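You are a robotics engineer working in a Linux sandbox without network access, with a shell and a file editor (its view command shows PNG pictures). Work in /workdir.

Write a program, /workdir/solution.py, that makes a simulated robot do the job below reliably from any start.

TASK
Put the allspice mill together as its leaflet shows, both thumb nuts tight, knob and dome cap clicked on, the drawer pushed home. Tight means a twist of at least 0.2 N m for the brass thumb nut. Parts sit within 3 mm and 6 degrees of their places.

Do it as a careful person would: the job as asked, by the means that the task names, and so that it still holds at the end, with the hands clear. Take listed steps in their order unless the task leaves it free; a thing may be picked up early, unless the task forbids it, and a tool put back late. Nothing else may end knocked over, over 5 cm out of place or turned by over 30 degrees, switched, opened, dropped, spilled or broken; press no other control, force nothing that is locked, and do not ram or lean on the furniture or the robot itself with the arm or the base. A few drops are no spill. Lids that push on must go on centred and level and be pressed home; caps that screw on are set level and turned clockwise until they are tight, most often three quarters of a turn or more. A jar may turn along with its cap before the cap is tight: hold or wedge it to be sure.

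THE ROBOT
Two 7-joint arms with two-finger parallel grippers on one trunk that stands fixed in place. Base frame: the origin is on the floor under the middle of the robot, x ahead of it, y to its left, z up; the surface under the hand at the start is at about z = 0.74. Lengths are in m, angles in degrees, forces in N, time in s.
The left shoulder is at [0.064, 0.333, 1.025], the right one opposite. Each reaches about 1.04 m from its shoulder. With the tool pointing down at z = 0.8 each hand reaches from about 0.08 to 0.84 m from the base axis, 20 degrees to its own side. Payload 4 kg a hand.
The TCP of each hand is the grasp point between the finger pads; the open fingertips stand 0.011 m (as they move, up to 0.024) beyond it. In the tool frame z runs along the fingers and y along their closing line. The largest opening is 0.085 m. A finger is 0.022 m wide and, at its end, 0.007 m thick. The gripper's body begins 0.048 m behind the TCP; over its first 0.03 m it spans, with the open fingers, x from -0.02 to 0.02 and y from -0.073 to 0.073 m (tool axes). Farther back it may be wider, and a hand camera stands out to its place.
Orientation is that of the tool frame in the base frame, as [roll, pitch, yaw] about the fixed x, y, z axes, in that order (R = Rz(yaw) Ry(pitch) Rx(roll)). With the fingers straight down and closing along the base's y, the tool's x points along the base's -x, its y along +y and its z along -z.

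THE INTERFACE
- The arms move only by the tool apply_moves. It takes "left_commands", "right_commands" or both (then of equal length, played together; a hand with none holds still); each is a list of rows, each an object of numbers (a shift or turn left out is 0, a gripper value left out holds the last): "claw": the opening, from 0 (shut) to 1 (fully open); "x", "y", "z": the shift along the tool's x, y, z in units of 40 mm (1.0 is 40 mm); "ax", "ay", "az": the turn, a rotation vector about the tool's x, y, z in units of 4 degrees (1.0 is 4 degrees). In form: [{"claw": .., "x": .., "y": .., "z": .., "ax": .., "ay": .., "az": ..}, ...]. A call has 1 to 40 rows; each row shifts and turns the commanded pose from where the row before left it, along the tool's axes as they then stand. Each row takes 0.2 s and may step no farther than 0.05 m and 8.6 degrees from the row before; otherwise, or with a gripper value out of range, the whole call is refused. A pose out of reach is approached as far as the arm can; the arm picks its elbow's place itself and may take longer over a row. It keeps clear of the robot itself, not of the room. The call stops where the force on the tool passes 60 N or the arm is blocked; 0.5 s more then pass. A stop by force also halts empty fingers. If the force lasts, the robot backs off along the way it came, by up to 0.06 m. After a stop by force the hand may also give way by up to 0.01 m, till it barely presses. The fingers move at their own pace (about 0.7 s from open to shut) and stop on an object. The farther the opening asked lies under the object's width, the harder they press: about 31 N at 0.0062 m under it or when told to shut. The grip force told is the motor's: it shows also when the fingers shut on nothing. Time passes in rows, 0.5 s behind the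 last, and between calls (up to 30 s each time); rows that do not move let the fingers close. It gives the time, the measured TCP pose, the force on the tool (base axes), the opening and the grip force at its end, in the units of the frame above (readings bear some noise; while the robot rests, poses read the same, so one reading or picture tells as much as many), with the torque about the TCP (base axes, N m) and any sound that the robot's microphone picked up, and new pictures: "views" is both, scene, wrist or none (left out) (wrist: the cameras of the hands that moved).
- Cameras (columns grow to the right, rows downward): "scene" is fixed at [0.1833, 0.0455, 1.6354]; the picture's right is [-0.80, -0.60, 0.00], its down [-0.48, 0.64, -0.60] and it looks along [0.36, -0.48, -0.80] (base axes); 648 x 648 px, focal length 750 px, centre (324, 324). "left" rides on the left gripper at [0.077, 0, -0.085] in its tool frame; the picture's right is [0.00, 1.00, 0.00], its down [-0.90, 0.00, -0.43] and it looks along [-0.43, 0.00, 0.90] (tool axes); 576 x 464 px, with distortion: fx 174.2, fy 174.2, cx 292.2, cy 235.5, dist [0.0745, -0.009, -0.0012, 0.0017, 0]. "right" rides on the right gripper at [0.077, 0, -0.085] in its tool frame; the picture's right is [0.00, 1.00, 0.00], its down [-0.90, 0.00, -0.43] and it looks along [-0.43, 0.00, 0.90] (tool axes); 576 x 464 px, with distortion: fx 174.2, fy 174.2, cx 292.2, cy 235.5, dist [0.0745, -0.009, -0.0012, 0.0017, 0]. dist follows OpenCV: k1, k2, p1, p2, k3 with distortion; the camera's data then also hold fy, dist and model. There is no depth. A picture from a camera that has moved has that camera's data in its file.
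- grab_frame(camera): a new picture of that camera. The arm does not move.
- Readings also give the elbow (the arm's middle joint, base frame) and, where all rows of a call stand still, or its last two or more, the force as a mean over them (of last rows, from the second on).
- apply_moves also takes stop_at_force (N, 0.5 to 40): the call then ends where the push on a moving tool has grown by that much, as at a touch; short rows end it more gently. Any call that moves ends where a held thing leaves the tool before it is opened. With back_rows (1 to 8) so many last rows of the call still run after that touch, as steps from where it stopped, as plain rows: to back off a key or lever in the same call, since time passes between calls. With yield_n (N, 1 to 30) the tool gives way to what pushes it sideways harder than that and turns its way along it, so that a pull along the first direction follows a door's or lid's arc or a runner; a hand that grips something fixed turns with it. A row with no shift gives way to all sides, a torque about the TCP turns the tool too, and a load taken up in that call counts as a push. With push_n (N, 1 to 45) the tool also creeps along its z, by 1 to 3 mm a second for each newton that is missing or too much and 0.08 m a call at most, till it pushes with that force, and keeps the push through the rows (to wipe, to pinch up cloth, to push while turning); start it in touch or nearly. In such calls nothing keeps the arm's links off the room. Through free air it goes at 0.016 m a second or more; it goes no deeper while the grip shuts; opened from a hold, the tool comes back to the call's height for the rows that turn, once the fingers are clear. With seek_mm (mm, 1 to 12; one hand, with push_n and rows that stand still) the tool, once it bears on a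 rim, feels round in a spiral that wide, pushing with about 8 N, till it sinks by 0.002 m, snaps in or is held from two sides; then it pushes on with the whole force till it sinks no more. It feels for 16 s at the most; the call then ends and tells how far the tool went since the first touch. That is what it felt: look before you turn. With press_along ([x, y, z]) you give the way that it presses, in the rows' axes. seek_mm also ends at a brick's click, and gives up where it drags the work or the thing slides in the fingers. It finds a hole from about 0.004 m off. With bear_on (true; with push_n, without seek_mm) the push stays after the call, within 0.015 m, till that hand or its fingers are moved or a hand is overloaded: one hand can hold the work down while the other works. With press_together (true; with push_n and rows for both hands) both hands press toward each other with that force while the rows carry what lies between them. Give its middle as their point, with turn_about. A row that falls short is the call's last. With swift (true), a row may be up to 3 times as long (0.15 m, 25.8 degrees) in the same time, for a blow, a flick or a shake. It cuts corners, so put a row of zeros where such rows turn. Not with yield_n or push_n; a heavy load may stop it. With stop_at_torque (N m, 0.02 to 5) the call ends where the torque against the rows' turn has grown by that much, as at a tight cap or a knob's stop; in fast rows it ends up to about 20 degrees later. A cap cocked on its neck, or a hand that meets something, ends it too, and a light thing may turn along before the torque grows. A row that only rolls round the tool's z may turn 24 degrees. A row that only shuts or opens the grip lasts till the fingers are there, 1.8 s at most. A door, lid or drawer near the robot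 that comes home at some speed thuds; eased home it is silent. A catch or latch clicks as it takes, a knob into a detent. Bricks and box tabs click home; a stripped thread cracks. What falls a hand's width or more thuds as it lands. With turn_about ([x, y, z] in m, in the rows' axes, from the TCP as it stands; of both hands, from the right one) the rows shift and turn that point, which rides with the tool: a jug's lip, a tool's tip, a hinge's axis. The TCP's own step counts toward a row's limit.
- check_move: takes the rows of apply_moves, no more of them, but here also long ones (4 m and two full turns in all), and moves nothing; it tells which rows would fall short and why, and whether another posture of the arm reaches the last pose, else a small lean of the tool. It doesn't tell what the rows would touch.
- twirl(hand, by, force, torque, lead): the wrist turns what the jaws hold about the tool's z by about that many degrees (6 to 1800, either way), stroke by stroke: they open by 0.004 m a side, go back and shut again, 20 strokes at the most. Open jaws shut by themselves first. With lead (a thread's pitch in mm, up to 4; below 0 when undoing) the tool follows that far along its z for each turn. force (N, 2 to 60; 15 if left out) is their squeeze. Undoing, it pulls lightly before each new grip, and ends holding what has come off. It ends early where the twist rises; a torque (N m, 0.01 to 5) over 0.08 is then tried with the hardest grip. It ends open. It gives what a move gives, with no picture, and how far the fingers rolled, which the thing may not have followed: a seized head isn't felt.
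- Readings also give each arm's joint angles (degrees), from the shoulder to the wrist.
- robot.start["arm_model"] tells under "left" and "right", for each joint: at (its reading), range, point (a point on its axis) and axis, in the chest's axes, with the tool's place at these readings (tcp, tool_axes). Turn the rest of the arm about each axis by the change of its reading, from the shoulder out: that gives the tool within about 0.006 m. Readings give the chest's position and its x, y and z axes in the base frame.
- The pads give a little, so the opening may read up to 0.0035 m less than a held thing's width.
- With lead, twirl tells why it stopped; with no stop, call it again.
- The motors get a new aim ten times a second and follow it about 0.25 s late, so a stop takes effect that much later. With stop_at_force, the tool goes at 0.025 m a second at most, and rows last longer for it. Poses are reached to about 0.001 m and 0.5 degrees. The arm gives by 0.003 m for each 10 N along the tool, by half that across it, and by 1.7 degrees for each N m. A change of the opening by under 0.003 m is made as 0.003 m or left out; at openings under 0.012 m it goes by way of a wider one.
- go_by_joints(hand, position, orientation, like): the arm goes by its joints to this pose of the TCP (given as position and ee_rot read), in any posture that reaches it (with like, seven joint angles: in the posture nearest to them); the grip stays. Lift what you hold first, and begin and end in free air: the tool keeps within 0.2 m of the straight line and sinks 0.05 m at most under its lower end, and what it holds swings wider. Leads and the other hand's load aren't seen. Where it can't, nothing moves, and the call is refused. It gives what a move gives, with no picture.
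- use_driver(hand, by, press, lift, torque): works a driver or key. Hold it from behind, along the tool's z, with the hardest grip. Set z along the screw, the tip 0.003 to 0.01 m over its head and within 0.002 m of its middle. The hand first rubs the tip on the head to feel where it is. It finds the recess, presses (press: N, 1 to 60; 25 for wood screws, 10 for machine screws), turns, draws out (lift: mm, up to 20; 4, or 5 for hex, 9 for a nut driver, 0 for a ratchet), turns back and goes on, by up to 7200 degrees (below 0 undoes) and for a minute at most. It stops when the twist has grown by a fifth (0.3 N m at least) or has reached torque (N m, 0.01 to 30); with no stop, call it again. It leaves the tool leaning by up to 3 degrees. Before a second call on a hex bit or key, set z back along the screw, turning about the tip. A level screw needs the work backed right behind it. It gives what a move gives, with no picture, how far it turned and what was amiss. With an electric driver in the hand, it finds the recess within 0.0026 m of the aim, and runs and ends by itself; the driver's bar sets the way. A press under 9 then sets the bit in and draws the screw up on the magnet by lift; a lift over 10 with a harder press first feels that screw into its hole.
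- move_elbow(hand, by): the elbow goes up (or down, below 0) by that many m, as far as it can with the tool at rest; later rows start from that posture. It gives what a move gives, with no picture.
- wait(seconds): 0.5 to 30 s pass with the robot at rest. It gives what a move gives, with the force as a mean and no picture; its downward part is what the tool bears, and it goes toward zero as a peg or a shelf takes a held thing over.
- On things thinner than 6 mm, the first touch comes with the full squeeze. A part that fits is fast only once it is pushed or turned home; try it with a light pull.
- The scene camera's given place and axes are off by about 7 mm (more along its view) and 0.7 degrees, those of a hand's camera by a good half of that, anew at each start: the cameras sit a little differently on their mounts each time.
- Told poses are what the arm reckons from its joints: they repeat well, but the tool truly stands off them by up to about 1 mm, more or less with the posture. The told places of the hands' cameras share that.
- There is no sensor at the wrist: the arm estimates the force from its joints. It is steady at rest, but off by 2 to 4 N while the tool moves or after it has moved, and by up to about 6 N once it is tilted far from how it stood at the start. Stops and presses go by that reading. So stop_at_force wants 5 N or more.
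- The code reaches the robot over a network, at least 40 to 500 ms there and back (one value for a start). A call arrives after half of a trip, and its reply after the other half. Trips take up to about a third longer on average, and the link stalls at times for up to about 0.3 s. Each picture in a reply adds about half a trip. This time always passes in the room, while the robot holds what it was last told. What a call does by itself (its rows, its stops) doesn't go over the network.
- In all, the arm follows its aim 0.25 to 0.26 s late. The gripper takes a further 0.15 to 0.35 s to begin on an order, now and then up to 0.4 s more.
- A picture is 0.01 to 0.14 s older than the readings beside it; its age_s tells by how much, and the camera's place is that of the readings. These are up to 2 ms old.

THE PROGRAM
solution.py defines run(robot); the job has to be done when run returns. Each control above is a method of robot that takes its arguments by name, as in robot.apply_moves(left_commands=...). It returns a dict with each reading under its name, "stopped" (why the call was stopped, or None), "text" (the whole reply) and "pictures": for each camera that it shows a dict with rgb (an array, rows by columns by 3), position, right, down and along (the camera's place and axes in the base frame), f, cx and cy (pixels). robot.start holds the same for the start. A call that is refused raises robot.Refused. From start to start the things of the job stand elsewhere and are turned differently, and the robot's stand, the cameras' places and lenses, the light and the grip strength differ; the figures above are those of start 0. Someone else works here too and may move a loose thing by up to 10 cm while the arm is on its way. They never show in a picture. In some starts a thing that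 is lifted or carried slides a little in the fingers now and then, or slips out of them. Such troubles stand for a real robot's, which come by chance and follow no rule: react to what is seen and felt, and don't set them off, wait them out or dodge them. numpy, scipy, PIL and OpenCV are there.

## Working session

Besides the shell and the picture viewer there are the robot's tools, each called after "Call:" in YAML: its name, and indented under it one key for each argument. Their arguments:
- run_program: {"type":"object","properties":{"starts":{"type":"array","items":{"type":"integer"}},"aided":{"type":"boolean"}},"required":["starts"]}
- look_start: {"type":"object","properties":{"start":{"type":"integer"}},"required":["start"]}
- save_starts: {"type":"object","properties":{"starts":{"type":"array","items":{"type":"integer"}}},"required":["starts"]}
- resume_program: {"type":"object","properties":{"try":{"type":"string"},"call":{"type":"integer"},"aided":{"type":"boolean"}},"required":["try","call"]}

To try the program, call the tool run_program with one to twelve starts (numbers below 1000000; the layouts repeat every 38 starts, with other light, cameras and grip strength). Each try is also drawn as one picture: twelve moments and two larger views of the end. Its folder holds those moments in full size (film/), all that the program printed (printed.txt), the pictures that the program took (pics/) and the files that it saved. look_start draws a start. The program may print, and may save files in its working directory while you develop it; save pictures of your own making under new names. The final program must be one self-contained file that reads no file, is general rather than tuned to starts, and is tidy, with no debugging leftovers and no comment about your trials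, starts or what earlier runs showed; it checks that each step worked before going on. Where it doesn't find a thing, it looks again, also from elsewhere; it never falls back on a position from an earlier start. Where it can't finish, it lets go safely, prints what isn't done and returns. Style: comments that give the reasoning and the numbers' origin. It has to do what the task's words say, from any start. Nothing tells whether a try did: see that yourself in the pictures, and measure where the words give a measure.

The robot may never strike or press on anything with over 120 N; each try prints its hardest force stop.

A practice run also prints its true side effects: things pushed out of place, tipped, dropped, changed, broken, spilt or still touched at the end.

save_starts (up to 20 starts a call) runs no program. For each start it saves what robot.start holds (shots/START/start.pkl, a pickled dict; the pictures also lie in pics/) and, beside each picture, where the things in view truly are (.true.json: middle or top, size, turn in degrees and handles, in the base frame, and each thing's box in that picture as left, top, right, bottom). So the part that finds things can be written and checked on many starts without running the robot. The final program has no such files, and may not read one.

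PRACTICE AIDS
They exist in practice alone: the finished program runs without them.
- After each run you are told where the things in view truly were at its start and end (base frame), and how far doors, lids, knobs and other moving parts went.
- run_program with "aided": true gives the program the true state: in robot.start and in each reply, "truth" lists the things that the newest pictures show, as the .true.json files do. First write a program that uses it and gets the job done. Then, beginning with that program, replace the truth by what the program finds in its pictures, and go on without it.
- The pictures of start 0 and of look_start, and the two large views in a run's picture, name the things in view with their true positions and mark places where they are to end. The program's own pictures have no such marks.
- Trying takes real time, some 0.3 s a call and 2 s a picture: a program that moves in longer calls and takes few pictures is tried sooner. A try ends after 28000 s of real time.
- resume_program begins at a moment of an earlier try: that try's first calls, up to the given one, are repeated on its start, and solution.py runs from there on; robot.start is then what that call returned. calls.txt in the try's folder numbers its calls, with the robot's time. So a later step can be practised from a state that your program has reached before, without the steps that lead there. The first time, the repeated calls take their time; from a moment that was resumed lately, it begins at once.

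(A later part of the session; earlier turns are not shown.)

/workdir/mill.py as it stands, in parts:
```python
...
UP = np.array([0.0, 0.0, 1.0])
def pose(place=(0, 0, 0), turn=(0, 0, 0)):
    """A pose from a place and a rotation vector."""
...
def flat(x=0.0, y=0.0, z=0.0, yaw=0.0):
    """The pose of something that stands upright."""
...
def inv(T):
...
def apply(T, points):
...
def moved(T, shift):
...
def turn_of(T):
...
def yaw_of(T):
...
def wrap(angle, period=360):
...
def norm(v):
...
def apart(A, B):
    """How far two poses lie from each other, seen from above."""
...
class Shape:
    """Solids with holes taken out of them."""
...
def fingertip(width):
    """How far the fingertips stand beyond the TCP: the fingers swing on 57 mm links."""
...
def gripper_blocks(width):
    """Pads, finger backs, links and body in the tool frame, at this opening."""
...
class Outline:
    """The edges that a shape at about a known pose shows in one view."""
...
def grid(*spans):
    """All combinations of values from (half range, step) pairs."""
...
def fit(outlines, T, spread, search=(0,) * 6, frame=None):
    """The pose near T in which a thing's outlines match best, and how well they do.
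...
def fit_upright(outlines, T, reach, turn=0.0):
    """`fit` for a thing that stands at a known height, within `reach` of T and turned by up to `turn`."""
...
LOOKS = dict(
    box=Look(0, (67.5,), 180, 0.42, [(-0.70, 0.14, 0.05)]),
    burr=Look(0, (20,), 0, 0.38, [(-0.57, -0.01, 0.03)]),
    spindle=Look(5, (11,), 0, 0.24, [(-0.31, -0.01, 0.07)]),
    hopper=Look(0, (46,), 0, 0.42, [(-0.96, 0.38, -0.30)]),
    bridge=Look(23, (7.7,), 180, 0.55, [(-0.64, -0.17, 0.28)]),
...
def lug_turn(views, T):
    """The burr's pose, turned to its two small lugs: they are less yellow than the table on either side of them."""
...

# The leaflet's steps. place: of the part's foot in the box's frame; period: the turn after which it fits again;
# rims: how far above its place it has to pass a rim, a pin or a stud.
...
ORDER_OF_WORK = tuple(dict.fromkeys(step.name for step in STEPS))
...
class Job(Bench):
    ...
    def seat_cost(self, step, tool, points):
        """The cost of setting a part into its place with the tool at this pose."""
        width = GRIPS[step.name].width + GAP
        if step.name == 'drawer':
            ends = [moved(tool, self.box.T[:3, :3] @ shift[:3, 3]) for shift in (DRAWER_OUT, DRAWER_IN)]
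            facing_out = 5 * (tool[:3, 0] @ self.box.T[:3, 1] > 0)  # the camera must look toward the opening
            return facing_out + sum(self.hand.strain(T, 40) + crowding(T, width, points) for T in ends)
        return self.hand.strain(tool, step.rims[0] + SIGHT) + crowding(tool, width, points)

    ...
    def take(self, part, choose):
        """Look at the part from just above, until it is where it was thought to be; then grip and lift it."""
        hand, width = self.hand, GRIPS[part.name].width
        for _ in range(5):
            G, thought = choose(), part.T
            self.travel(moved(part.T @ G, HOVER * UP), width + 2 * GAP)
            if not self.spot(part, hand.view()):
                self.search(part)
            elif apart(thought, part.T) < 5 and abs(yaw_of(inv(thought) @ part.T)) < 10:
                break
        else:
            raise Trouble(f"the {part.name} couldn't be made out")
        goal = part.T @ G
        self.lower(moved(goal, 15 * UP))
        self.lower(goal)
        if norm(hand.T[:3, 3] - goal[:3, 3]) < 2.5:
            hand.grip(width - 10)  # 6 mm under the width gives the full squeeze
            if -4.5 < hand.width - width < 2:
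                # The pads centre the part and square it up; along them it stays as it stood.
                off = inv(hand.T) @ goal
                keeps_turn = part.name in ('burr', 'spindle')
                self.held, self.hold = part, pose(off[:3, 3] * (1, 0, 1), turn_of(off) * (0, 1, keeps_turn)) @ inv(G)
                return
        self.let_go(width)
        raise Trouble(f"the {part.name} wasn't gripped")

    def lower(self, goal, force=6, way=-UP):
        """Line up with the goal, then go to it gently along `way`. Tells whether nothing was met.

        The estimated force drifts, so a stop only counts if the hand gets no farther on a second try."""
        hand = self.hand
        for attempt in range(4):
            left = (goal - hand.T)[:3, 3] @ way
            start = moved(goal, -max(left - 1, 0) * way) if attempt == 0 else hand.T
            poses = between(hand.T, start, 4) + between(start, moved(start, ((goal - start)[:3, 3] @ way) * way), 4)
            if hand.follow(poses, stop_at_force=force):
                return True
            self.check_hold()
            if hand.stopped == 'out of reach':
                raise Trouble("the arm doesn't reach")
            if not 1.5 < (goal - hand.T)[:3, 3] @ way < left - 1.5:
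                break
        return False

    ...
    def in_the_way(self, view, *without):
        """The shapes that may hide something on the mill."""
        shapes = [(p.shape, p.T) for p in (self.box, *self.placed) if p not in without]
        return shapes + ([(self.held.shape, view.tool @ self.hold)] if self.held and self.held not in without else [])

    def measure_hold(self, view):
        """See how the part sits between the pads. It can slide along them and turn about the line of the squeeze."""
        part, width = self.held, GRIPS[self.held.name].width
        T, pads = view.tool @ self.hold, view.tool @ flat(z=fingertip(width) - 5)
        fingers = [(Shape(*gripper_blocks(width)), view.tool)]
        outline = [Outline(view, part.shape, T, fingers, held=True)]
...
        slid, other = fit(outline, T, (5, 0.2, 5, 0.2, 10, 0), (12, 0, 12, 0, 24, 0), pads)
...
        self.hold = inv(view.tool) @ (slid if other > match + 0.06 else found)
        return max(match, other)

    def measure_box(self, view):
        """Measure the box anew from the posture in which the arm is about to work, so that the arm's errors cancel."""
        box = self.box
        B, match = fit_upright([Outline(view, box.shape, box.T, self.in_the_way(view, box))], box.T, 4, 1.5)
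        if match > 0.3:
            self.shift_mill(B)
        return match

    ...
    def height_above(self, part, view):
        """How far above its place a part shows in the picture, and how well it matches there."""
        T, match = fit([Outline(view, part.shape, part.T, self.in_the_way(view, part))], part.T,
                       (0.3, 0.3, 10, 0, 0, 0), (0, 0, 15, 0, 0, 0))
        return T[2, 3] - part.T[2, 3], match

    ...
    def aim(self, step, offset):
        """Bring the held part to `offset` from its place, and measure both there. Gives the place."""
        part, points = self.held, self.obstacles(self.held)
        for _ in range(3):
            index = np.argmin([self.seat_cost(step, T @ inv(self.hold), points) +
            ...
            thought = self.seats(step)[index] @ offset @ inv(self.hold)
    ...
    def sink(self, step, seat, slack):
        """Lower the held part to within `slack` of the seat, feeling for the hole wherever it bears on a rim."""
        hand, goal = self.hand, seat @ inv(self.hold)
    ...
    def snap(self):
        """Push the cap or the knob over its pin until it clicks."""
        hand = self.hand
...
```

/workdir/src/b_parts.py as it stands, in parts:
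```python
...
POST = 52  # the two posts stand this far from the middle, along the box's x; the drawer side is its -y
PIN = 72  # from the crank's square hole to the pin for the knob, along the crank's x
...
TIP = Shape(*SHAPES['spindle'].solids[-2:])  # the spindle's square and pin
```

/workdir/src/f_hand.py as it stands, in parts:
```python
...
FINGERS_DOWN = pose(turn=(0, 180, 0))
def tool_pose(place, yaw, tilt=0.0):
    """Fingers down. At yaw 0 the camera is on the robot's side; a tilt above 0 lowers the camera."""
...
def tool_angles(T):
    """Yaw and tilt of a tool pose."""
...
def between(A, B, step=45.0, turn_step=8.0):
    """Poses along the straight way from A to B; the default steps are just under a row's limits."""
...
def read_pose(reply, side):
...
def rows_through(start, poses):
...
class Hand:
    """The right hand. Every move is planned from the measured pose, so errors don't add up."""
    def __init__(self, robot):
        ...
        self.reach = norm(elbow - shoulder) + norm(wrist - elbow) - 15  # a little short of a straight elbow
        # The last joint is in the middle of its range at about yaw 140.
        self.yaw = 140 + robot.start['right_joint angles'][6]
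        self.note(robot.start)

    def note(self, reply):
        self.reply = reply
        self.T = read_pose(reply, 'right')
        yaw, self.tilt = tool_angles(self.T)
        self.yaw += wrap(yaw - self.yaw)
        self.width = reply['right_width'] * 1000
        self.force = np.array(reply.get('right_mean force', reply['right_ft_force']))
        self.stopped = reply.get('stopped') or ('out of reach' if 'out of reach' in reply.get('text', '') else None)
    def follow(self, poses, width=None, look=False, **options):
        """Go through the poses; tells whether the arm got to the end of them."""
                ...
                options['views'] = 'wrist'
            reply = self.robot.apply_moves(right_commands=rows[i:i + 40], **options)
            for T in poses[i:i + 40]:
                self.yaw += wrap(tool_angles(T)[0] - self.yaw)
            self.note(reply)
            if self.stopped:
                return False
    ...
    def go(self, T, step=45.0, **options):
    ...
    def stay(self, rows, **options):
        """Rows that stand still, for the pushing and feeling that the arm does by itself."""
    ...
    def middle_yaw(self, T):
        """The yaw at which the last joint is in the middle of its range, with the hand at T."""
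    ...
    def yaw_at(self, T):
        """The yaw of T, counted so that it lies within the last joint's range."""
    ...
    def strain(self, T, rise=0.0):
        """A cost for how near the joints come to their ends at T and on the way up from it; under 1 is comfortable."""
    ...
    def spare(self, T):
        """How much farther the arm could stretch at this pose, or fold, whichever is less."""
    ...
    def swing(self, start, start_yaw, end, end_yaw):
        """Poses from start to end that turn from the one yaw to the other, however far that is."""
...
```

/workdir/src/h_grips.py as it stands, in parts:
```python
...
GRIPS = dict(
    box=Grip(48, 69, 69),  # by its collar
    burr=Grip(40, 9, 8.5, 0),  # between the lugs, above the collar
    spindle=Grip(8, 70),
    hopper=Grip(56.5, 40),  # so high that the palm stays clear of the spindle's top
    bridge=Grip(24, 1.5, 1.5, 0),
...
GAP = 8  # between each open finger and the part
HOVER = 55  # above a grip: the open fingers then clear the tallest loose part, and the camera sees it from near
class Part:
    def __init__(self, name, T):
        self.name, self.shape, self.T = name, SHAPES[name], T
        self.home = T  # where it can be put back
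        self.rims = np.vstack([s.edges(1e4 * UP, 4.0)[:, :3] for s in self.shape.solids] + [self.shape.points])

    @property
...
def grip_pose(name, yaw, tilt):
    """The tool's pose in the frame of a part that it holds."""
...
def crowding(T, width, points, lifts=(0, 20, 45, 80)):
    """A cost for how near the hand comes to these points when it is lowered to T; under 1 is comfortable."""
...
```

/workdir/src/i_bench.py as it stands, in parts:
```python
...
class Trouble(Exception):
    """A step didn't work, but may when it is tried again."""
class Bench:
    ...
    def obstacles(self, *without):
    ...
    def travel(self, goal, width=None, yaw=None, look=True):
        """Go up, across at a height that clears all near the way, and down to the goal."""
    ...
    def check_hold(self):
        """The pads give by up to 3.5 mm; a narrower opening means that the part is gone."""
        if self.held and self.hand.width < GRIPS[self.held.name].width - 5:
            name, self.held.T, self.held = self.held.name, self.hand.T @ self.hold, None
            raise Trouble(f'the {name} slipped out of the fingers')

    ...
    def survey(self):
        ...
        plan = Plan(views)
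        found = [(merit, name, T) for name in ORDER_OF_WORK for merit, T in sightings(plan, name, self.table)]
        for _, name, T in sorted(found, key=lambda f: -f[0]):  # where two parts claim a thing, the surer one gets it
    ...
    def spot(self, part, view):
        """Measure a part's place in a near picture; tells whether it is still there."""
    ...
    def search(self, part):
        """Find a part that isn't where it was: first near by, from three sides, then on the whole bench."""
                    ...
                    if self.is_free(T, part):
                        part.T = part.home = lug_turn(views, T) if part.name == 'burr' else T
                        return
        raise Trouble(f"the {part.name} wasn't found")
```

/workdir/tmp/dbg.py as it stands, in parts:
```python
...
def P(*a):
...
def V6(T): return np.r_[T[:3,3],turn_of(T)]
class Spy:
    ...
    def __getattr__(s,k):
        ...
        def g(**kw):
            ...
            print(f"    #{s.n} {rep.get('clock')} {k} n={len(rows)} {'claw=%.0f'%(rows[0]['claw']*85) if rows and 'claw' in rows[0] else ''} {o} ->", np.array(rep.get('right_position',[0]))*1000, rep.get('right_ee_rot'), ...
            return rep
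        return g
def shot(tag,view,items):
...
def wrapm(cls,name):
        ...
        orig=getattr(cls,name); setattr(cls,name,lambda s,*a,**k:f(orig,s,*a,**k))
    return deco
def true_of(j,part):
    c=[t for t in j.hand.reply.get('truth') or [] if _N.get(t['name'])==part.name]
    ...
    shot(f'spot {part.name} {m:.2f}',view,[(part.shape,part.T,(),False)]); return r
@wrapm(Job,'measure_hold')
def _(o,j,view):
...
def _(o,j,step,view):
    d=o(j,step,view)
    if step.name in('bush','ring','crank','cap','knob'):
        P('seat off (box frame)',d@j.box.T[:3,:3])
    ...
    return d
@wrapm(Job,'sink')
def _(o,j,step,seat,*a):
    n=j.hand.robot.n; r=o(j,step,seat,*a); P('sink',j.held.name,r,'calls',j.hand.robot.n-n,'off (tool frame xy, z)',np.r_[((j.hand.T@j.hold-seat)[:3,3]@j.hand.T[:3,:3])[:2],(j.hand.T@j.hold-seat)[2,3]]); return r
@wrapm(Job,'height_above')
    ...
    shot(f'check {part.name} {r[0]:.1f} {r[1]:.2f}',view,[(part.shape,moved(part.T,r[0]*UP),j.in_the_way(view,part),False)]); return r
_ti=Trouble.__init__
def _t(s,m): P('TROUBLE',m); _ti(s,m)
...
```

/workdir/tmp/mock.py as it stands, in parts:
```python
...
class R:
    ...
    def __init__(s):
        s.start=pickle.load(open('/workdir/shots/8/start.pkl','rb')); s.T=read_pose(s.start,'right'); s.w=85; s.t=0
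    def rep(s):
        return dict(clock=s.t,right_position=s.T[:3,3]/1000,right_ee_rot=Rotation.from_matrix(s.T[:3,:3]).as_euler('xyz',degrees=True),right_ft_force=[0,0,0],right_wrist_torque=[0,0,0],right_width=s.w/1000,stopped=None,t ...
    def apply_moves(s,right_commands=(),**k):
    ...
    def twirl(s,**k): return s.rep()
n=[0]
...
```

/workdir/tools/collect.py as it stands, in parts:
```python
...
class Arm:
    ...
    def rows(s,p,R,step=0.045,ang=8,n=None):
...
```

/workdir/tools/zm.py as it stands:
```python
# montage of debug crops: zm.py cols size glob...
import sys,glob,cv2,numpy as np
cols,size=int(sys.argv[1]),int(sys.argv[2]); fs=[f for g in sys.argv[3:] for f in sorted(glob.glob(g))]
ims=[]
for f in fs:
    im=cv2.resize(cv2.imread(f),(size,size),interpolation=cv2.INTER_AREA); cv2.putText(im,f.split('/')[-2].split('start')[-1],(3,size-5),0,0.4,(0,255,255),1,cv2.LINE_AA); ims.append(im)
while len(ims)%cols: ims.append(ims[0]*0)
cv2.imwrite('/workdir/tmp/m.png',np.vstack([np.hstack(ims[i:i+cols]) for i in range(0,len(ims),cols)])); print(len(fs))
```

```bash
cd /workdir && cat > tools/lg.sh <<'E'
# lg.sh folder from to [width]: the calls between two log lines
sed -n "/$2/,/$3/p" /workdir/runs/$1/log.txt | sed -e 's/apply_moves //' -e 's/^    //' -e "s/'//g" -e 's/  */ /g' -e 's/, /,/g' | cut -c1-${4:-300}
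E
chmod +x tools/lg.sh; f=runs/016_start2/log.txt; head -3 $f | sed -e 's/  */ /g' | cut -c1-400; grep -v '^    #' $f | cut -c1-130; grep twirl $f | sed -e 's/  */ /g' | cut -c1-520;  tools/lg.sh 016_start2 ' hold crank' 'sink crank' 330 | head -12
```

```text
 #1 160.8 apply_moves n=5 {'stop_at_force': 9} -> [ 652.7 -369.8 886.4] [179.9, 0.2, -81.8] F [-1.3, -0.2, 1.2] T [0.08, -0.16, 0.14] w 0.024 31.6 J [ 0 46 9 66 -7 68 -73] stopped in row 4: the force on the tool changed by as much as was asked; the commanded pose now lies on the row's line, as far along as the tool got
 #2 162.1 apply_moves n=3 {'push_n': 12, 'yield_n': 2} -> [ 652.8 -369.8 886.4] [-179.9, 0.2, -81.8] F [-2.45, 0.13, 7.25] T [0.08, -0.09, 0.05] w 0.024 31.2 J [ 0 46 9 67 -7 68 -73] 
 #3 166.8 apply_moves n=3 {'push_n': 9, 'seek_mm': 5} -> [ 652.8 -368.2 879.9] [180.0, -0.3, -81.6] F [-1.79, -0.29, 5.88] T [0.13, -0.18, 0.15] w 0.024 31.9 J [ 1 46 9 67 -7 67 -74] the right tool went since the first touch: [-0.0001, 0.0019, -0.0061] | stopped in row 3: it sank and bears again, or is held from two sides; the commanded pose is now the measured one
175 spot nut True merit 0.83 moved [-0.24  0.16  0.  ] 0.0 tool yaw 225 tilt -0 truth [ 530. -353.  747.] foot 740 yaw 172.0 tilt 
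185 hold nut q 0.78 [ 0.48 -0.03  0.14 -0.02  0.38 -0.  ] w 25.5 tool yaw 233 tilt 0
185 box q 0.73 [-0.23  0.12] 0.03
189 sink nut True calls 3 off (tool frame xy, z) [-0.1   0.04  0.16]
328 check nut dz 0.0 q 0.83 truth [ 659. -421.  870.] foot 863 yaw 128.0 tilt 0
331 TROUBLE the arm stopped on its way (out of reach)
336 spot nut True merit 0.82 moved [-0.65  0.02  0.  ] 0.0 tool yaw 45 tilt 0 truth [ 471. -472.  747.] foot 740 yaw 173.0 tilt 0
346 hold nut q 0.82 [-0.08  0.13  0.1  -0.01  0.04 -0.  ] w 25.5 tool yaw 53 tilt -0
346 box q 0.72 [-0.68  0.33] -0.10
350 sink nut True calls 3 off (tool frame xy, z) [ 0.19 -0.57  0.  ]
486 check nut dz 2.3 q 0.86 truth [ 644. -318.  870.] foot 863 yaw -52.0 tilt 0
492 spot bush True merit 0.83 moved [0.   0.39 0.  ] 0.0 tool yaw 120 tilt -0 truth [601. -90. 750.] foot 740 yaw 34.0 tilt 0
503 hold bush q 0.85 [ 0.14 -0.02  0.02  0.01 -0.16 -0.  ] w 18.9 tool yaw 113 tilt -0
503 box q 0.80 [ 0.84 -0.77] 0.08
503 seat off (box frame) [0.82 0.07 0.  ]
518 sink bush True calls 6 off (tool frame xy, z) [-2.75 -0.54  0.59]
521 check bush dz 3.6 q 0.82 truth [ 651. -369.  864.] foot 854 yaw 28.0 tilt 0
526 spot ring True merit 0.88 moved [-0.37 -0.26  0.  ] 0.0 tool yaw 30 tilt 0 truth [ 404. -556.  747.] foot 740 yaw 167.0 tilt 0
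536 hold ring q 0.67 [-0.01  0.14  0.1   0.04 -0.23  0.  ] w 33.3 tool yaw 53 tilt -0
536 box q 0.74 [-0.37  0.39] -0.09
536 seat off (box frame) [0. 0. 0.]
542 sink ring True calls 3 off (tool frame xy, z) [-0.41 -0.48  0.2 ]
544 check ring dz 0.3 q 0.71 truth [ 651. -370.  881.] foot 874 yaw -171.0 tilt 0
548 spot crank True merit 0.63 moved [-0.41  0.01  0.  ] -0.5 tool yaw 41 tilt -0 truth [ 659. -562.  749.] foot 740 yaw 41.0 tilt
563 hold crank q 0.56 [-0.24 -0.14 -0.06  0.09 -0.16 -0.  ] w 20.1 tool yaw 278 tilt -0
563 box q 0.82 [0.45 0.22] 0.05
563 seat off (box frame) [-2.91 -0.67  0.  ]
604 sink crank False calls 8 off (tool frame xy, z) [-6.56 -0.99  2.16]
606 hold crank q 0.54 [ 0.01 -0.03 -0.07  0.07 -0.01  0.  ] w 20.1 tool yaw 278 tilt -0
606 box q 0.81 [-0.09 -0.22] -0.04
606 seat off (box frame) [-0.95  0.09  0.  ]
630 sink crank False calls 5 off (tool frame xy, z) [-1.28 -1.78  1.83]
631 hold crank q 0.58 [ 0.02  0.01 -0.08  0.1   0.06  0.  ] w 20.1 tool yaw 278 tilt -0
631 box q 0.82 [-0.31  0.43] -0.04
631 seat off (box frame) [-2.38 -0.02  0.  ]
673 sink crank False calls 8 off (tool frame xy, z) [-5.08  2.45  2.2 ]
674 TROUBLE the crank doesn't go into its place
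Traceback (most recent call last):
  File "solution.py", line 1454, in run
    for step in STEPS[4:]: j.attempt(step)
                           ~~~~~~~~~^^^^^^
  File "solution.py", line 1340, in attempt
    return self.do(step)
           ~~~~~~~^^^^^^
  File "solution.py", line 1293, in do
    seat = self.set_in(step)
  File "solution.py", line 1275, in set_in
    raise Trouble(f"the {part.name} doesn't go into its place")
<run_path>.Trouble: the crank doesn't go into its place
 #14 253.3 twirl n=0 {'hand': 'right', 'by': 1800, 'force': 20, 'torque': 0.35, 'lead': 1} -> [ 660. -420.6 892.9] [179.8, -0.7, 172.9] F [0.49, -1.08, -2.65] T [0.21, 0.03, -0.11] w 0.0384 0.0 J [ 8 52 40 62 -31 76 -160] fingers rolled: 960.0 | strokes: 6
 #15 325.8 twirl n=0 {'hand': 'right', 'by': 1800, 'force': 20, 'torque': 0.35, 'lead': 1} -> [ 659.6 -420.3 887.7] [179.4, -0.8, 173.3] F [-0.02, -0.65, -1.76] T [0.09, -0.02, -0.02] w 0.0381 0.1 J [ 8 52 40 62 -32 76 -159] fingers rolled: 900.0 | strokes: 6
 #27 411.0 twirl n=0 {'hand': 'right', 'by': 1800, 'force': 20, 'torque': 0.35, 'lead': 1} -> [ 644.5 -317.1 893.1] [-179.4, 0.3, 163.3] F [-0.85, 0.16, -1.33] T [-0.11, -0.09, -0.04] w 0.0384 0.1 J [ 25 52 52 70 -39 76 -173] fingers rolled: 790.0 | strokes: 5
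 #28 483.3 twirl n=0 {'hand': 'right', 'by': 1800, 'force': 20, 'torque': 0.35, 'lead': 1} -> [ 644.3 -317. 890. ] [-179.8, -0.4, 172.9] F [0.5, 0.33, -0.78] T [0.06, -0.03, 0.01] w 0.0384 0.2 J [ 22 50 44 69 -34 74 -166] fingers rolled: 890.0 | strokes: 6
563 hold crank q 0.56 [-0.24 -0.14 -0.06 0.09 -0.16 -0. ] w 20.1 tool yaw 278 tilt -0
563 box q 0.82 [0.45 0.22] 0.05
563 seat off (box frame) [-2.91 -0.67 0. ]
#59 564.2 n=1 {} -> [ 650.9 -365.4 955. ] [179.7,-0.3,98.6] F [0.1,-0.5,-2.5] T [0.24,-0.14,0.01] w 0.0201 30.0 J [-12 44 -18 60 12 78 95] 
#60 565.7 n=4 {stop_at_force: 6} -> [ 651. -365.1 944. ] [-179.8,-0.2,98.1] F [-0.9,1.3,-1.4] T [-0.07,-0.22,0.02] w 0.0201 29.6 J [-12 45 -18 60 12 77 94] 
#61 567.3 n=9 {stop_at_force: 6} -> [ 652.2 -365.9 941.8] [179.8,-0.1,98.4] F [0.1,1.0,-1.4] T [-0.06,-0.11,0.0] w 0.0201 29.7 J [-12 45 -18 61 13 76 94] stopped in row 4: the force on the tool changed by as much as was asked; the commanded pose now lies on the rows line,as far along as the tool got
#62 568.9 n=9 {stop_at_force: 6} -> [ 652.7 -365.5 941.8] [179.5,0.0,98.4] F [-0.2,0.0,-1.9] T [0.14,-0.16,0.01] w 0.0201 29.9 J [-12 44 -18 61 13 75 94] stopped in row 4: the force on the tool changed by as much as was asked; the commanded pose now lies on the rows line,as far along as the tool got
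#63 570.1 n=3 {push_n: 12,yield_n: 2} -> [ 652.8 -365.3 941.7] [179.3,0.2,98.3] F [-0.65,0.85,7.97] T [-0.03,-0.05,0.14] w 0.0201 29.9 J [-12 44 -18 62 13 75 94] 
#64 585.8 n=3 {push_n: 9,seek_mm: 5} -> [ 654.9 -371.6 917.7] [179.0,-1.7,98.3] F [-0.71,0.72,5.31] T [-0.11,-0.04,0.11] w 0.0201 29.5 J [-14 46 -18 63 12 72 95] the right tool went since the first touch: [0.0021,-0.0064,-0.0243] | stopped in row 3: it sank and bears again,or is held from two sides; the commanded pose is now the
#65 587.1 n=3 {push_n: 12,yield_n: 2} -> [ 655.4 -370.7 917.2] [178.8,-1.6,98.3] F [-3.26,1.02,8.33] T [-0.14,0.07,0.1] w 0.0201 30.2 J [-14 46 -18 64 12 72 95] 
#66 604.0 n=3 {push_n: 9,seek_mm: 5} -> [ 650.7 -372.8 917.3] [178.6,-1.8,98.2] F [-1.95,0.79,5.95] T [0.11,0.17,0.0] w 0.0201 30.0 J [-14 45 -19 65 12 71 95] the right tool went since the first touch: [-0.0047,-0.002,-0.0002]
604 sink crank False calls 8 off (tool frame xy,z) [-6.56 -0.99 2.16]
```

```bash
cd /workdir && python3 tools/zm.py 6 250 'runs/016_start2/z*_tip_*.jpg' 'runs/016_start2/z*_hold_[cbr]*.jpg' 'runs/016_start2/z*_check_[br]*.jpg'; tools/lg.sh 016_start2 '^503 seat' 'sink bush' 260 | cut -c1-150;  tools/lg.sh 016_start2 '^328 check' 'TROUBLE' 360
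```

```text
12
503 seat off (box frame) [0.82 0.07 0. ]
#36 504.3 n=1 {} -> [ 652.9 -370.2 962.7] [-179.8,0.3,-66.8] F [-0.4,-1.2,-0.9] T [0.13,-0.08,0.02] w 0.0189 30.0 J [ 4 43 18 59 -13 80 -55] 
#37 505.8 n=4 {stop_at_force: 6} -> [ 652.6 -369.4 952.2] [179.7,0.1,-66.3] F [-0.8,-0.3,-0.8] T [0.01,-0.32,0.2] w 0.0189 29.4 J [ 4 44 18 60 -13 78 
#38 509.9 n=17 {stop_at_force: 6} -> [ 652.4 -370.6 896.8] [179.9,-0.3,-66.8] F [0.2,0.7,0.5] T [-0.04,0.08,0.04] w 0.0189 29.2 J [ 5 46 18 66 -13 70 
#39 511.4 n=4 {stop_at_force: 6} -> [ 652.5 -370.6 896.8] [179.9,-0.3,-66.8] F [0.6,0.9,0.1] T [-0.02,0.1,0.05] w 0.0189 29.5 J [ 5 46 18 66 -13 70 -5
#40 512.9 n=3 {push_n: 12,yield_n: 2} -> [ 652.8 -370.8 896.8] [-179.9,-0.1,-66.8] F [-2.29,1.05,9.16] T [0.0,0.18,0.01] w 0.0189 29.5 J [ 4 46 18 66 
#41 518.0 n=3 {push_n: 9,seek_mm: 5} -> [ 651.3 -367.4 889.3] [-179.2,-0.4,-66.8] F [-0.47,0.24,6.73] T [0.13,-0.04,-0.04] w 0.0189 29.2 J [ 5 46 17 6
518 sink bush True calls 6 off (tool frame xy,z) [-2.75 -0.54 0.59]
328 check nut dz 0.0 q 0.83 truth [ 659. -421. 870.] foot 863 yaw 128.0 tilt 0
#18 331.0 n=40 claw=42 {} -> [ 636.3 -426.1 960.3] [-180.0,-0.7,136.1] F [-0.1,-0.1,-1.6] T [0.08,-0.14,0.03] w 0.042 0.0 J [ 18 74 112 62 -85 118 -175] right hand out of reach,approached as far as the arm can: row 8 (row 8: joint 6,7 at its end (1 is at the shoulder); short by 0.004 m and 7.0 degrees)
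331 TROUBLE the arm stopped on its way (out of reach)
```

View /workdir/tmp/m.png

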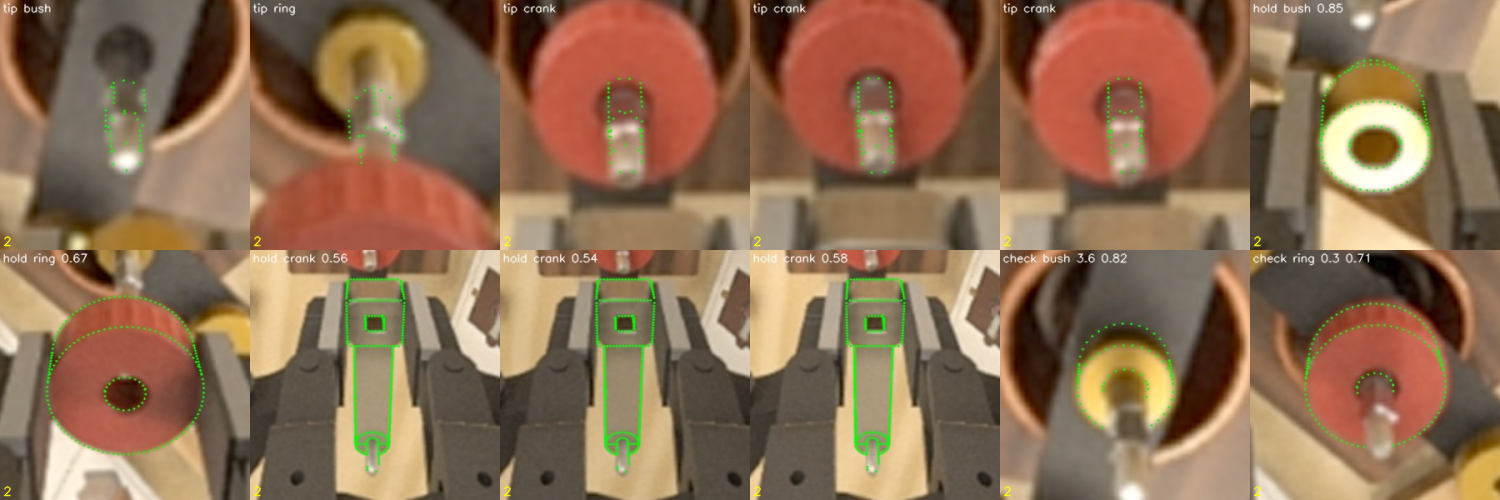

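```bash
cd /workdir
python3 - <<'E'
s=open('src/f_hand.py').read()
old=s[s.index("        # The last joint is in the middle"):s.index("        self.width = reply['right_width']")]
new='''        self.note(robot.start)

    def note(self, reply):
        self.reply = reply
        self.T = read_pose(reply, 'right')
        yaw, self.tilt = tool_angles(self.T)
        wound = self.middle_yaw(self.T) + reply['right_joint angles'][6]
        self.yaw = wound + wrap(yaw - wound)  # counted along with the last joint, so beyond a full turn
'''
s=s.replace(old,new)
s=s.replace('''            reply = self.robot.apply_moves(right_commands=rows[i:i + 40], **options)
            for T in poses[i:i + 40]:
                self.yaw += wrap(tool_angles(T)[0] - self.yaw)
            self.note(reply)
''','''            self.note(self.robot.apply_moves(right_commands=rows[i:i + 40], **options))
''')
open('src/f_hand.py','w').write(s)
s=open('src/b_parts.py').read()
s=''.join(l for l in s.splitlines(True) if not l.startswith('TIP')); open('src/b_parts.py','w').write(s)
E
cat > src/j_job.py <<'E'


# ---------------------------------------------------------------------------
# Handling parts
# ---------------------------------------------------------------------------

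class Handling(Bench):
    def choose_grip(self, part, goals, cost_at_goal):
        """The tool's pose on the part that suits best, both where the part lies and at one of the goals."""
        grip, best = GRIPS[part.name], (np.inf, None)
        points = np.vstack([self.obstacles(part), part.points[part.rims[:, 2] > grip.tip + 40]])
        yaws = range(0, 360, 15) if grip.closing is None else (grip.closing, grip.closing + 180)
        for tilt in (0, -10, 10, -20, 20, -30, 30, -40):
            if (lean := abs(tilt) / 10) > best[0]:
                break
            known = {}
            for yaw in yaws:
                G = grip_pose(part.name, yaw, tilt)
                cost = lean + self.hand.strain(part.T @ G, HOVER) + crowding(part.T @ G, grip.width + 2 * GAP, points)
                keys = [round(yaw_of(inv(goals[0]) @ goal) + yaw) % 360 for goal in goals]
                known.update({key: cost_at_goal(goal @ G) for key, goal in zip(keys, goals) if key not in known})
                cost += min(known[key] for key in keys)
                if cost < best[0]:
                    best = cost, G
        return best[1]

    def take(self, part, goals, cost_at_goal):
        """Look at the part from just above, until it is where it was thought to be; then grip it."""
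        hand, width = self.hand, GRIPS[part.name].width
        for _ in range(5):
            if part.lost:
                self.search(part)
            G, thought = self.choose_grip(part, goals, cost_at_goal), part.T
            self.travel(moved(part.T @ G, HOVER * UP), width + 2 * GAP)
            part.lost = not self.spot(part, hand.view())
            if not part.lost and apart(thought, part.T) < 5 and abs(yaw_of(inv(thought) @ part.T)) < 10:
                break
        else:
            raise Trouble(f"the {part.name} couldn't be made out")
        goal = part.T @ G
        if self.lower(moved(goal, 15 * UP)):
            self.lower(goal)
        if norm((hand.T - goal)[:3, 3]) < 2.5:
            hand.grip(width - 10)  # 6 mm under the width gives the full squeeze
            if -4.5 < hand.width - width < 2:
                # The pads centre the part and square it up; along them it stays as it stood.
                off = inv(hand.T) @ goal
                keeps_turn = GRIPS[part.name].closing is None or part.name == 'burr'
                self.held, self.hold = part, pose(off[:3, 3] * (1, 0, 1), turn_of(off) * (0, 1, keeps_turn)) @ inv(G)
                return
        self.let_go(width)
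        raise Trouble(f"the {part.name} wasn't gripped")

    def lower(self, goal, force=6, way=-UP):
        """Line up with the goal, then go to it gently along `way`. Tells whether nothing was met.

        The estimated force drifts, so a stop only counts if the hand gets no farther on a second try."""
        hand = self.hand
        for attempt in range(4):
            left = (goal - hand.T)[:3, 3] @ way
            start = moved(goal, -max(left - 1, 0) * way) if attempt == 0 else hand.T
            poses = between(hand.T, start, 4) + between(start, moved(start, ((goal - start)[:3, 3] @ way) * way), 4)
            if hand.follow(poses, stop_at_force=force):
                return True
            self.check_hold()
            if hand.stopped == 'out of reach':
                raise Trouble("the arm doesn't reach")
            if not 1.5 < (goal - hand.T)[:3, 3] @ way < left - 1.5:
                break
        return False

    def sink(self, seat, rims, slack, seek=3):
        """Lower the held part to within `slack` of the seat, feeling for the hole wherever it bears on a rim."""
        hand, goal = self.hand, seat @ inv(self.hold)

        def left():
            return (hand.T - goal)[2, 3]

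        hand.go(moved(goal, (rims[0] + 12) * UP))
        # Halts just above each rim show how far the arm has strayed, which the next leg takes out.
        for height in (*np.add(rims, 3), -1.5):
            if not self.lower(moved(goal, height * UP)):
                break
        for _ in range(3):
            if (before := left()) <= slack:
                break
            hand.stay(3, push_n=9, seek_mm=seek, press_along=(-hand.T[2, :3]).tolist())
            self.check_hold()
            if left() > before - 1:
                break
        return left() <= slack

    def rise(self, by, **options):
        hand = self.hand
        return hand.follow(hand.swing(hand.T, hand.yaw, moved(hand.T, by * UP), hand.yaw), **options)

    def let_go(self, width, rise=HOVER):
        self.held = None
        self.hand.grip(width + 2 * GAP)
        self.rise(rise, look=True)

    def measure_hold(self, view):
        """See how the part sits between the pads. It can slide along them and turn about the line of the squeeze."""
        part, width = self.held, GRIPS[self.held.name].width
        T, pads = view.tool @ self.hold, view.tool @ flat(z=fingertip(width) - 5)
        fingers = [(Shape(*gripper_blocks(width)), view.tool)]
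        outline = [Outline(view, part.shape, T, fingers, held=True)]
        found, match = fit(outline, T, (0.5, 0.2, 0.15, 0.2, 0.5, 0), frame=pads)
        slid = fit(outline, T, (5, 0.2, 5, 0.2, 10, 0), (12, 0, 12, 0, 24, 0), pads)[0]
        slid, other = fit([Outline(view, part.shape, slid, fingers, held=True)], slid, (3, 0.2, 3, 0.2, 5, 0), frame=pads)
        self.hold = inv(view.tool) @ (slid if other > match + 0.06 else found)
        return max(match, other)

    def put_back(self):
        """Set the held part down where it was taken from."""
        part = self.held
        turns = (0,) if LOOKS[part.name].period or part.name in ('burr', 'spindle') else range(0, 360, 30)
        home = min((part.home @ flat(yaw=yaw) for yaw in turns), key=lambda T: self.hand.strain(T @ inv(self.hold)))
        self.travel(moved(home @ inv(self.hold), HOVER * UP))
        self.measure_hold(self.hand.view())
        self.sink(home, (7,), 3)
        part.T = home
        self.let_go(GRIPS[part.name].width)


# ---------------------------------------------------------------------------
# The job
# ---------------------------------------------------------------------------

# The leaflet's steps. place: of the part's foot in the box's frame; period: the turn after which it fits again;
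# rims: how far above its place it has to pass a rim, a pin or a stud; on: the part that shows where that is.
Step = collections.namedtuple('Step', 'name place period rims on', defaults=(None,))
STEPS = (
    Step('burr', (0, 0, 68), 180, (7,)),
    Step('spindle', (0, 0, 57), 90, (31, 11)),
    Step('hopper', (0, 0, 68), 15, (107, 7)),
    Step('bridge', (0, 0, 114), 180, (61, 19)),
    Step('nut', (POST, 0, 128), 15, (5,)),
    Step('nut', (-POST, 0, 128), 15, (5,)),
    Step('bush', (0, 0, 114), 15, (61, 8), 'bridge'),
    Step('ring', (0, 0, 134), 15, (41,), 'bush'),
    Step('crank', (0, 0, 149.7), 360, (25,), 'ring'),
    Step('cap', (0, 0, 164), 15, (11,), 'crank'),
    Step('knob', (PIN, 0, 154.5), 15, (14,), 'crank'),
    Step('drawer', (0, -31, 10), 360, (0,)),
)
SIGHT = 25  # above the first touch: from there the camera sees past the held part
THREAD = 6  # a nut drops onto its stud this far above the bridge, and has to be turned the rest of the way
DRAWER_OUT = pose((0, -93, 2.2))  # from its place: clear of the box, and midway between the opening's floor and top
DRAWER_IN = pose((0, -16, 2.2))  # as far as the fingers can go before they meet the box's top


class Job(Handling):
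    def __init__(self, robot):
        super().__init__(Hand(robot))
        self.placed = []

    @property
    def box(self):
        return self.part('box')

    def seats(self, step):
        return [self.box.T @ flat(*step.place, yaw) for yaw in range(0, 360, step.period)]

    def seat_cost(self, step, tool, points):
        """The cost of setting a part into its place with the tool at this pose."""
        if step.name == 'drawer':
            return self.drawer_cost(self.box.T, tool, points)
        return self.hand.strain(tool, step.rims[0] + SIGHT) + crowding(tool, GRIPS[step.name].width + GAP, points)

    def drawer_cost(self, B, tool, points):
        ends = [moved(tool, B[:3, :3] @ shift[:3, 3]) for shift in (DRAWER_OUT, DRAWER_IN)]
        facing_out = 5 * (tool[:3, 0] @ B[:3, 1] > 0)  # the camera must look toward the opening
        return facing_out + sum(self.hand.strain(T, 40) + crowding(T, GRIPS['drawer'].width + GAP, points) for T in ends)

    # --- The box's place

    def workable(self, B):
        """Whether the upright hand reaches all over a box that stands at B, with room in front for the drawer."""
        tops = [(0, 0, 260), (POST, 0, 185), (-POST, 0, 185), (PIN, 0, 225)]  # the tool's highest working places
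        if min(self.hand.spare(tool_pose(place, 0)) for place in apply(B, tops)) < 5:
            return False
        x, y, _ = apply(inv(B), self.clutter).T
        if np.any((np.abs(x) < 45) & (-190 < y) & (y < -70)):
            return False
        seat = B @ flat(*STEPS[-1].place)
        return any(self.drawer_cost(B, seat @ grip_pose('drawer', 90, tilt), self.clutter) < 2 for tilt in (0, -10, 10))

    def box_way(self):
        """The shortest shift and then turn that bring the box to a workable place, and touch nothing."""
        B, points = self.box.T, self.obstacles(self.box)
        points = points[norm(points[:, :2] - B[:2, 3]) < 350]

        def room(T):
            return np.abs(apply(inv(T), points)[:, :2]).max(axis=1).min(initial=999) - 70

        for margin in (20, 8):  # 20 mm leaves room for a finger beside a loose part
            for x, y, turn in sorted(grid((160, 20), (160, 20), (135, 15)), key=lambda c: norm(c[:2]) + abs(c[2]) / 2):
                shifted = moved(B, (x, y, 0))
                goal = shifted @ flat(yaw=turn)
                if room(goal) > margin and self.workable(goal):
                    way = between(B, shifted, 10) + between(shifted, goal, turn_step=4)
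                    if min(map(room, way)) > min(6, room(B) - 1):
                        return way
        return None

    def shift_box(self):
        """Carry the box by its collar, just off the table, to where it can be worked on."""
        hand, box = self.hand, self.box
        if self.workable(box.T) or not (way := self.box_way()):
            return
        start, turn = box.T, yaw_of(inv(box.T) @ way[-1])

        def cost(tool):
            wound = abs(hand.yaw_at(tool) - hand.yaw_at(start @ inv(way[-1]) @ tool) - turn) > 90
            return 50 * wound + hand.strain(tool, HOVER) + crowding(tool, GRIPS['box'].width + GAP, self.clutter)

        self.take(box, way[-1:], cost)
        if apart(start, box.T) > 5:
            self.let_go(GRIPS['box'].width)
            raise Trouble('the box has been moved')
        gripped = hand.T
        # Under the box's 17 N the arm sags by about 8 mm.
        hand.go(moved(gripped, 11 * UP), 2)
        lifted = hand.T
        arrived = hand.follow([T @ inv(start) @ lifted for T in way], stop_at_force=20)
        hand.go(moved(hand.T, -11 * UP), 2)
        box.T = box.home = flat(*(hand.T @ self.hold)[:2, 3], self.table, yaw_of(hand.T @ self.hold))
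        self.let_go(GRIPS['box'].width, 80)
        box.lost = not self.spot(box, hand.view())
        if box.lost or not arrived:
            raise Trouble("the box couldn't be shifted")

    # --- Looking at the mill

    def in_the_way(self, view, *without):
        """The shapes that may hide something on the mill."""
        shapes = [(p.shape, p.T) for p in (self.box, *self.placed) if p not in without]
        return shapes + ([(self.held.shape, view.tool @ self.hold)] if self.held else [])

    def outline(self, view, part):
        return [Outline(view, part.shape, part.T, self.in_the_way(view, part))]

    def measure_box(self, view):
        """Measure the box anew from the posture in which the arm is about to work, so that the arm's errors cancel."""
        B, match = fit_upright(self.outline(view, self.box), self.box.T, 5, 2)
        if match > 0.3:
            self.shift_mill(B)
        return match

    def shift_mill(self, B):
        change = B @ inv(self.box.T)
        for part in (self.box, *self.placed):
            part.T = change @ part.T

    def measure_seat(self, step, view):
        """How far the place stands off, as the parts beneath it have play and the crank sags."""
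        if step.on is None:
            return np.zeros(3)
        part = self.part(step.on)
        if step.on == 'crank':
            T, match = fit(self.outline(view, part), part.T, (1.5, 1, 0.3, 0, 3, 4), (3, 2, 0, 0, 6, 8))
        else:
            T, match = fit_upright(self.outline(view, part), part.T, 2)
        if match < 0.3:
            return np.zeros(3)
        part.T, rim = T, np.add(step.place, (0, 0, step.rims[0]))
        beneath = next(s.place for s in STEPS if s.name == step.on)
        return (apply(T, rim - beneath) - apply(self.box.T, rim)) * (1, 1, step.name == 'knob')

    def height_above(self, part, view):
        """How far above its place a part shows in the picture, and how well it matches there."""
        T, match = fit(self.outline(view, part), part.T, (0.3, 0.3, 10, 0, 0, 0), (0, 0, 15, 0, 0, 0))
        return T[2, 3] - part.T[2, 3], match

    # --- Setting a part in

    def aim(self, step, offset):
        """Bring the held part to `offset` from its place, and measure both there. Gives the place."""
        hand, points = self.hand, self.obstacles(self.held)
        for _ in range(3):
            tools = [T @ inv(self.hold) for T in self.seats(step)]
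            index = np.argmin([self.seat_cost(step, T, points) + abs(hand.yaw_at(T) - hand.yaw) / 900 for T in tools])
            thought = self.seats(step)[index] @ offset @ inv(self.hold)
            self.travel(thought)
            view = hand.view()
            self.measure_hold(view)
            self.measure_box(view)
            seat = moved(self.seats(step)[index], self.measure_seat(step, view))
            change = inv(thought) @ seat @ offset @ inv(self.hold)
            if norm(change[:3, 3]) < 10 and norm(turn_of(change)) < 5:
                break
        return seat

    def set_in(self, step):
        hand, part = self.hand, self.held
        for seek in (3, 4, 5):
            seat = self.aim(step, flat(z=step.rims[0] + SIGHT))
            if step.name in ('cap', 'knob'):
                if self.sink(seat, step.rims, 5, seek) and self.snap():
                    return seat
            elif self.sink(seat, step.rims, 3 if step.name in ('nut', 'hopper') else 1.5, seek):
                return seat
            self.rise(seat[2, 3] + step.rims[0] + 8 - (hand.T @ self.hold)[2, 3])
        raise Trouble(f"the {part.name} doesn't go into its place")

    def snap(self):
        """Push the cap or the knob over its pin until it clicks."""
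        hand = self.hand
        for force in (15, 22, 30):
            hand.go(moved(hand.T, -12 * UP), 1.5, stop_at_force=force)
            if 'snap' in hand.reply['text']:
                return True
        return False

    def screw_down(self, nut):
        hand, grip = self.hand, GRIPS['nut']
        self.held = None
        hand.grip(grip.width + GAP)
        height = nut.T[2, 3] + grip.tip + fingertip(grip.width)
        for _ in range(4):
            hand.go(tool_pose((*nut.T[:2, 3], height), hand.yaw), 10)
            hand.note(hand.robot.twirl(hand='right', by=1800, force=20, torque=0.35, lead=1))
            height = max(hand.T[2, 3], nut.T[2, 3] + grip.tip + fingertip(grip.width) - THREAD)
            if hand.stopped or 'twist' in hand.reply['text'] or 'tight' in hand.reply['text']:
                break
        nut.T = moved(nut.T, -THREAD * UP)

    def slide_in(self, step):
        hand, drawer = self.hand, self.held
        seat = self.aim(step, DRAWER_OUT)
        inward = seat[:3, 1]
        for offset in (pose((0, 8, 0)) @ DRAWER_OUT, DRAWER_IN):
            self.lower(seat @ offset @ inv(self.hold), way=inward)
        drawer.T = hand.T @ self.hold
        self.let_go(GRIPS['drawer'].width, 45)
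        hand.grip(0)
        pushing = seat @ tool_pose((0, -52.3 - 11, 14 + fingertip(0)), yaw_of(inv(seat) @ hand.T @ inv(FINGERS_DOWN)))
        behind = moved(pushing, -26 * inward)
        hand.go(moved(behind, 45 * UP))
        self.lower(behind)
        self.lower(moved(pushing, 4 * inward), 8, inward)
        drawer.T = seat
        hand.go(behind)
        self.rise(100, look=True)

    def do(self, step):
        hand = self.hand
        part = min((p for p in self.parts if p.name == step.name and p not in self.placed),
                   key=lambda p: apart(p.T, self.seats(step)[0]))
        points = self.obstacles(part)
        self.take(part, self.seats(step), lambda tool: self.seat_cost(step, tool, points))
        if step.name == 'drawer':
            return self.slide_in(step)
        part.T = self.set_in(step)
        if step.name == 'bridge':  # the crank's weight will lean the spindle to +x, so use up the play the other way
            hand.go(moved(part.T @ inv(self.hold), -1.2 * self.box.T[:3, 0]))
        self.placed.append(part)
        if step.name == 'nut':
            self.screw_down(part)
        self.let_go(GRIPS[part.name].width, max(step.rims[0], 40))
        self.height_above(part, hand.view())

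    def attempt(self, action, *arguments):
        """Try something a few times, starting with an empty hand each time."""
        for tries_left in (3, 2, 1, 0):
            try:
                if self.held:
                    self.put_back()
                return action(*arguments)
            except Trouble:
                if not tries_left:
                    raise

    def run(self):
        left = read_pose(self.hand.robot.start, 'left')
        self.hand.robot.apply_moves(left_commands=rows_through(left, between(left, tool_pose((350, 300, 1120), 0))))
        self.attempt(self.survey)
        self.part('spindle').T[:3, :3] = self.part('bridge').T[:3, :3]
        self.attempt(self.shift_box)
        for step in STEPS:
            self.attempt(self.do, step)
E
python3 - <<'E'
s=open('/workdir/src/i_bench.py').read()
s=s.replace("""            name, self.held.T, self.held = self.held.name, self.hand.T @ self.hold, None
            raise Trouble(f'the {name} slipped out of the fingers')""","""            part, self.held = self.held, None
            part.T, part.lost = self.hand.T @ self.hold, True
            raise Trouble(f'the {part.name} slipped out of the fingers')""")
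s=s.replace("for name in ORDER_OF_WORK for","for name in LOOKS if name != 'box' for")
s=s.replace("""                        part.T = part.home = lug_turn(views, T) if part.name == 'burr' else T
""","""                        part.T = part.home = lug_turn(views, T) if part.name == 'burr' else T
                        part.lost = False
""")
open('/workdir/src/i_bench.py','w').write(s)
s=open('/workdir/src/h_grips.py').read()
s=s.replace("        self.home = T  # where it can be put back\n","        self.home = T  # where it can be put back\n        self.lost = False\n")
open('/workdir/src/h_grips.py','w').write(s)
s=open('/workdir/tmp/dbg.py').read()
old=s[s.index("    if step.name in('bush'"):s.index("    return d\n@wrapm(Job,'sink')")]
s=s.replace(old,"""    if step.on:
        c=j.part(step.on); P('seat off (box frame)',d@j.box.T[:3,:3],step.on,V6(inv(j.box.T)@c.T)); shot(f'on {step.name}',view,[(c.shape,c.T,j.in_the_way(view,c),False)])
""")
s=s.replace("def _(o,j,step,seat,*a):\n    n=j.hand.robot.n; r=o(j,step,seat,*a)","def _(o,j,seat,*a):\n    n=j.hand.robot.n; r=o(j,seat,*a)")
s=s.replace("@wrapm(Job,'measure_hold')","@wrapm(Handling,'measure_hold')").replace("@wrapm(Job,'sink')","@wrapm(Handling,'sink')")
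s=s.replace("            return rep\n","            if k=='twirl': print('      twirl keys',{a:b for a,b in rep.items() if not a.startswith(('left_','right_','chest','truth','text','pictures'))},file=_LOG)\n            return rep\n")
s=s.replace("_ti=Trouble.__init__","""@wrapm(Job,'box_way')
def _(o,j):
    w=o(j); P('box way',w and ((w[-1]-j.box.T)[:2,3],yaw_of(inv(j.box.T)@w[-1]))); return w
_ti=Trouble.__init__""")
open('/workdir/tmp/dbg.py','w').write(s)
s=open('/workdir/tmp/mock.py').read()
s=s.replace("return dict(clock","return dict({'right_joint angles':[0]*6+[s.j7]},clock").replace("s.w=85; s.t=0","s.w=85; s.t=0; s.j7=-150").replace("s.t+=.2\n","s.t+=.2; s.j7-=tu[2]\n")
s=s.replace("text='snap'","text='snap twist'")
open('/workdir/tmp/mock.py','w').write(s)
E
python3 tools/build.py tmp/dbg.py; export OMP_NUM_THREADS=1 OPENBLAS_NUM_THREADS=1; python3 tmp/mock.py; grep -v '^    ' /tmp/mock/log.txt | cut -c1-200 | grep 'way\|TROUBLE\|end\|Err'
```

```text
51 box way None
344 end cpu 23
```

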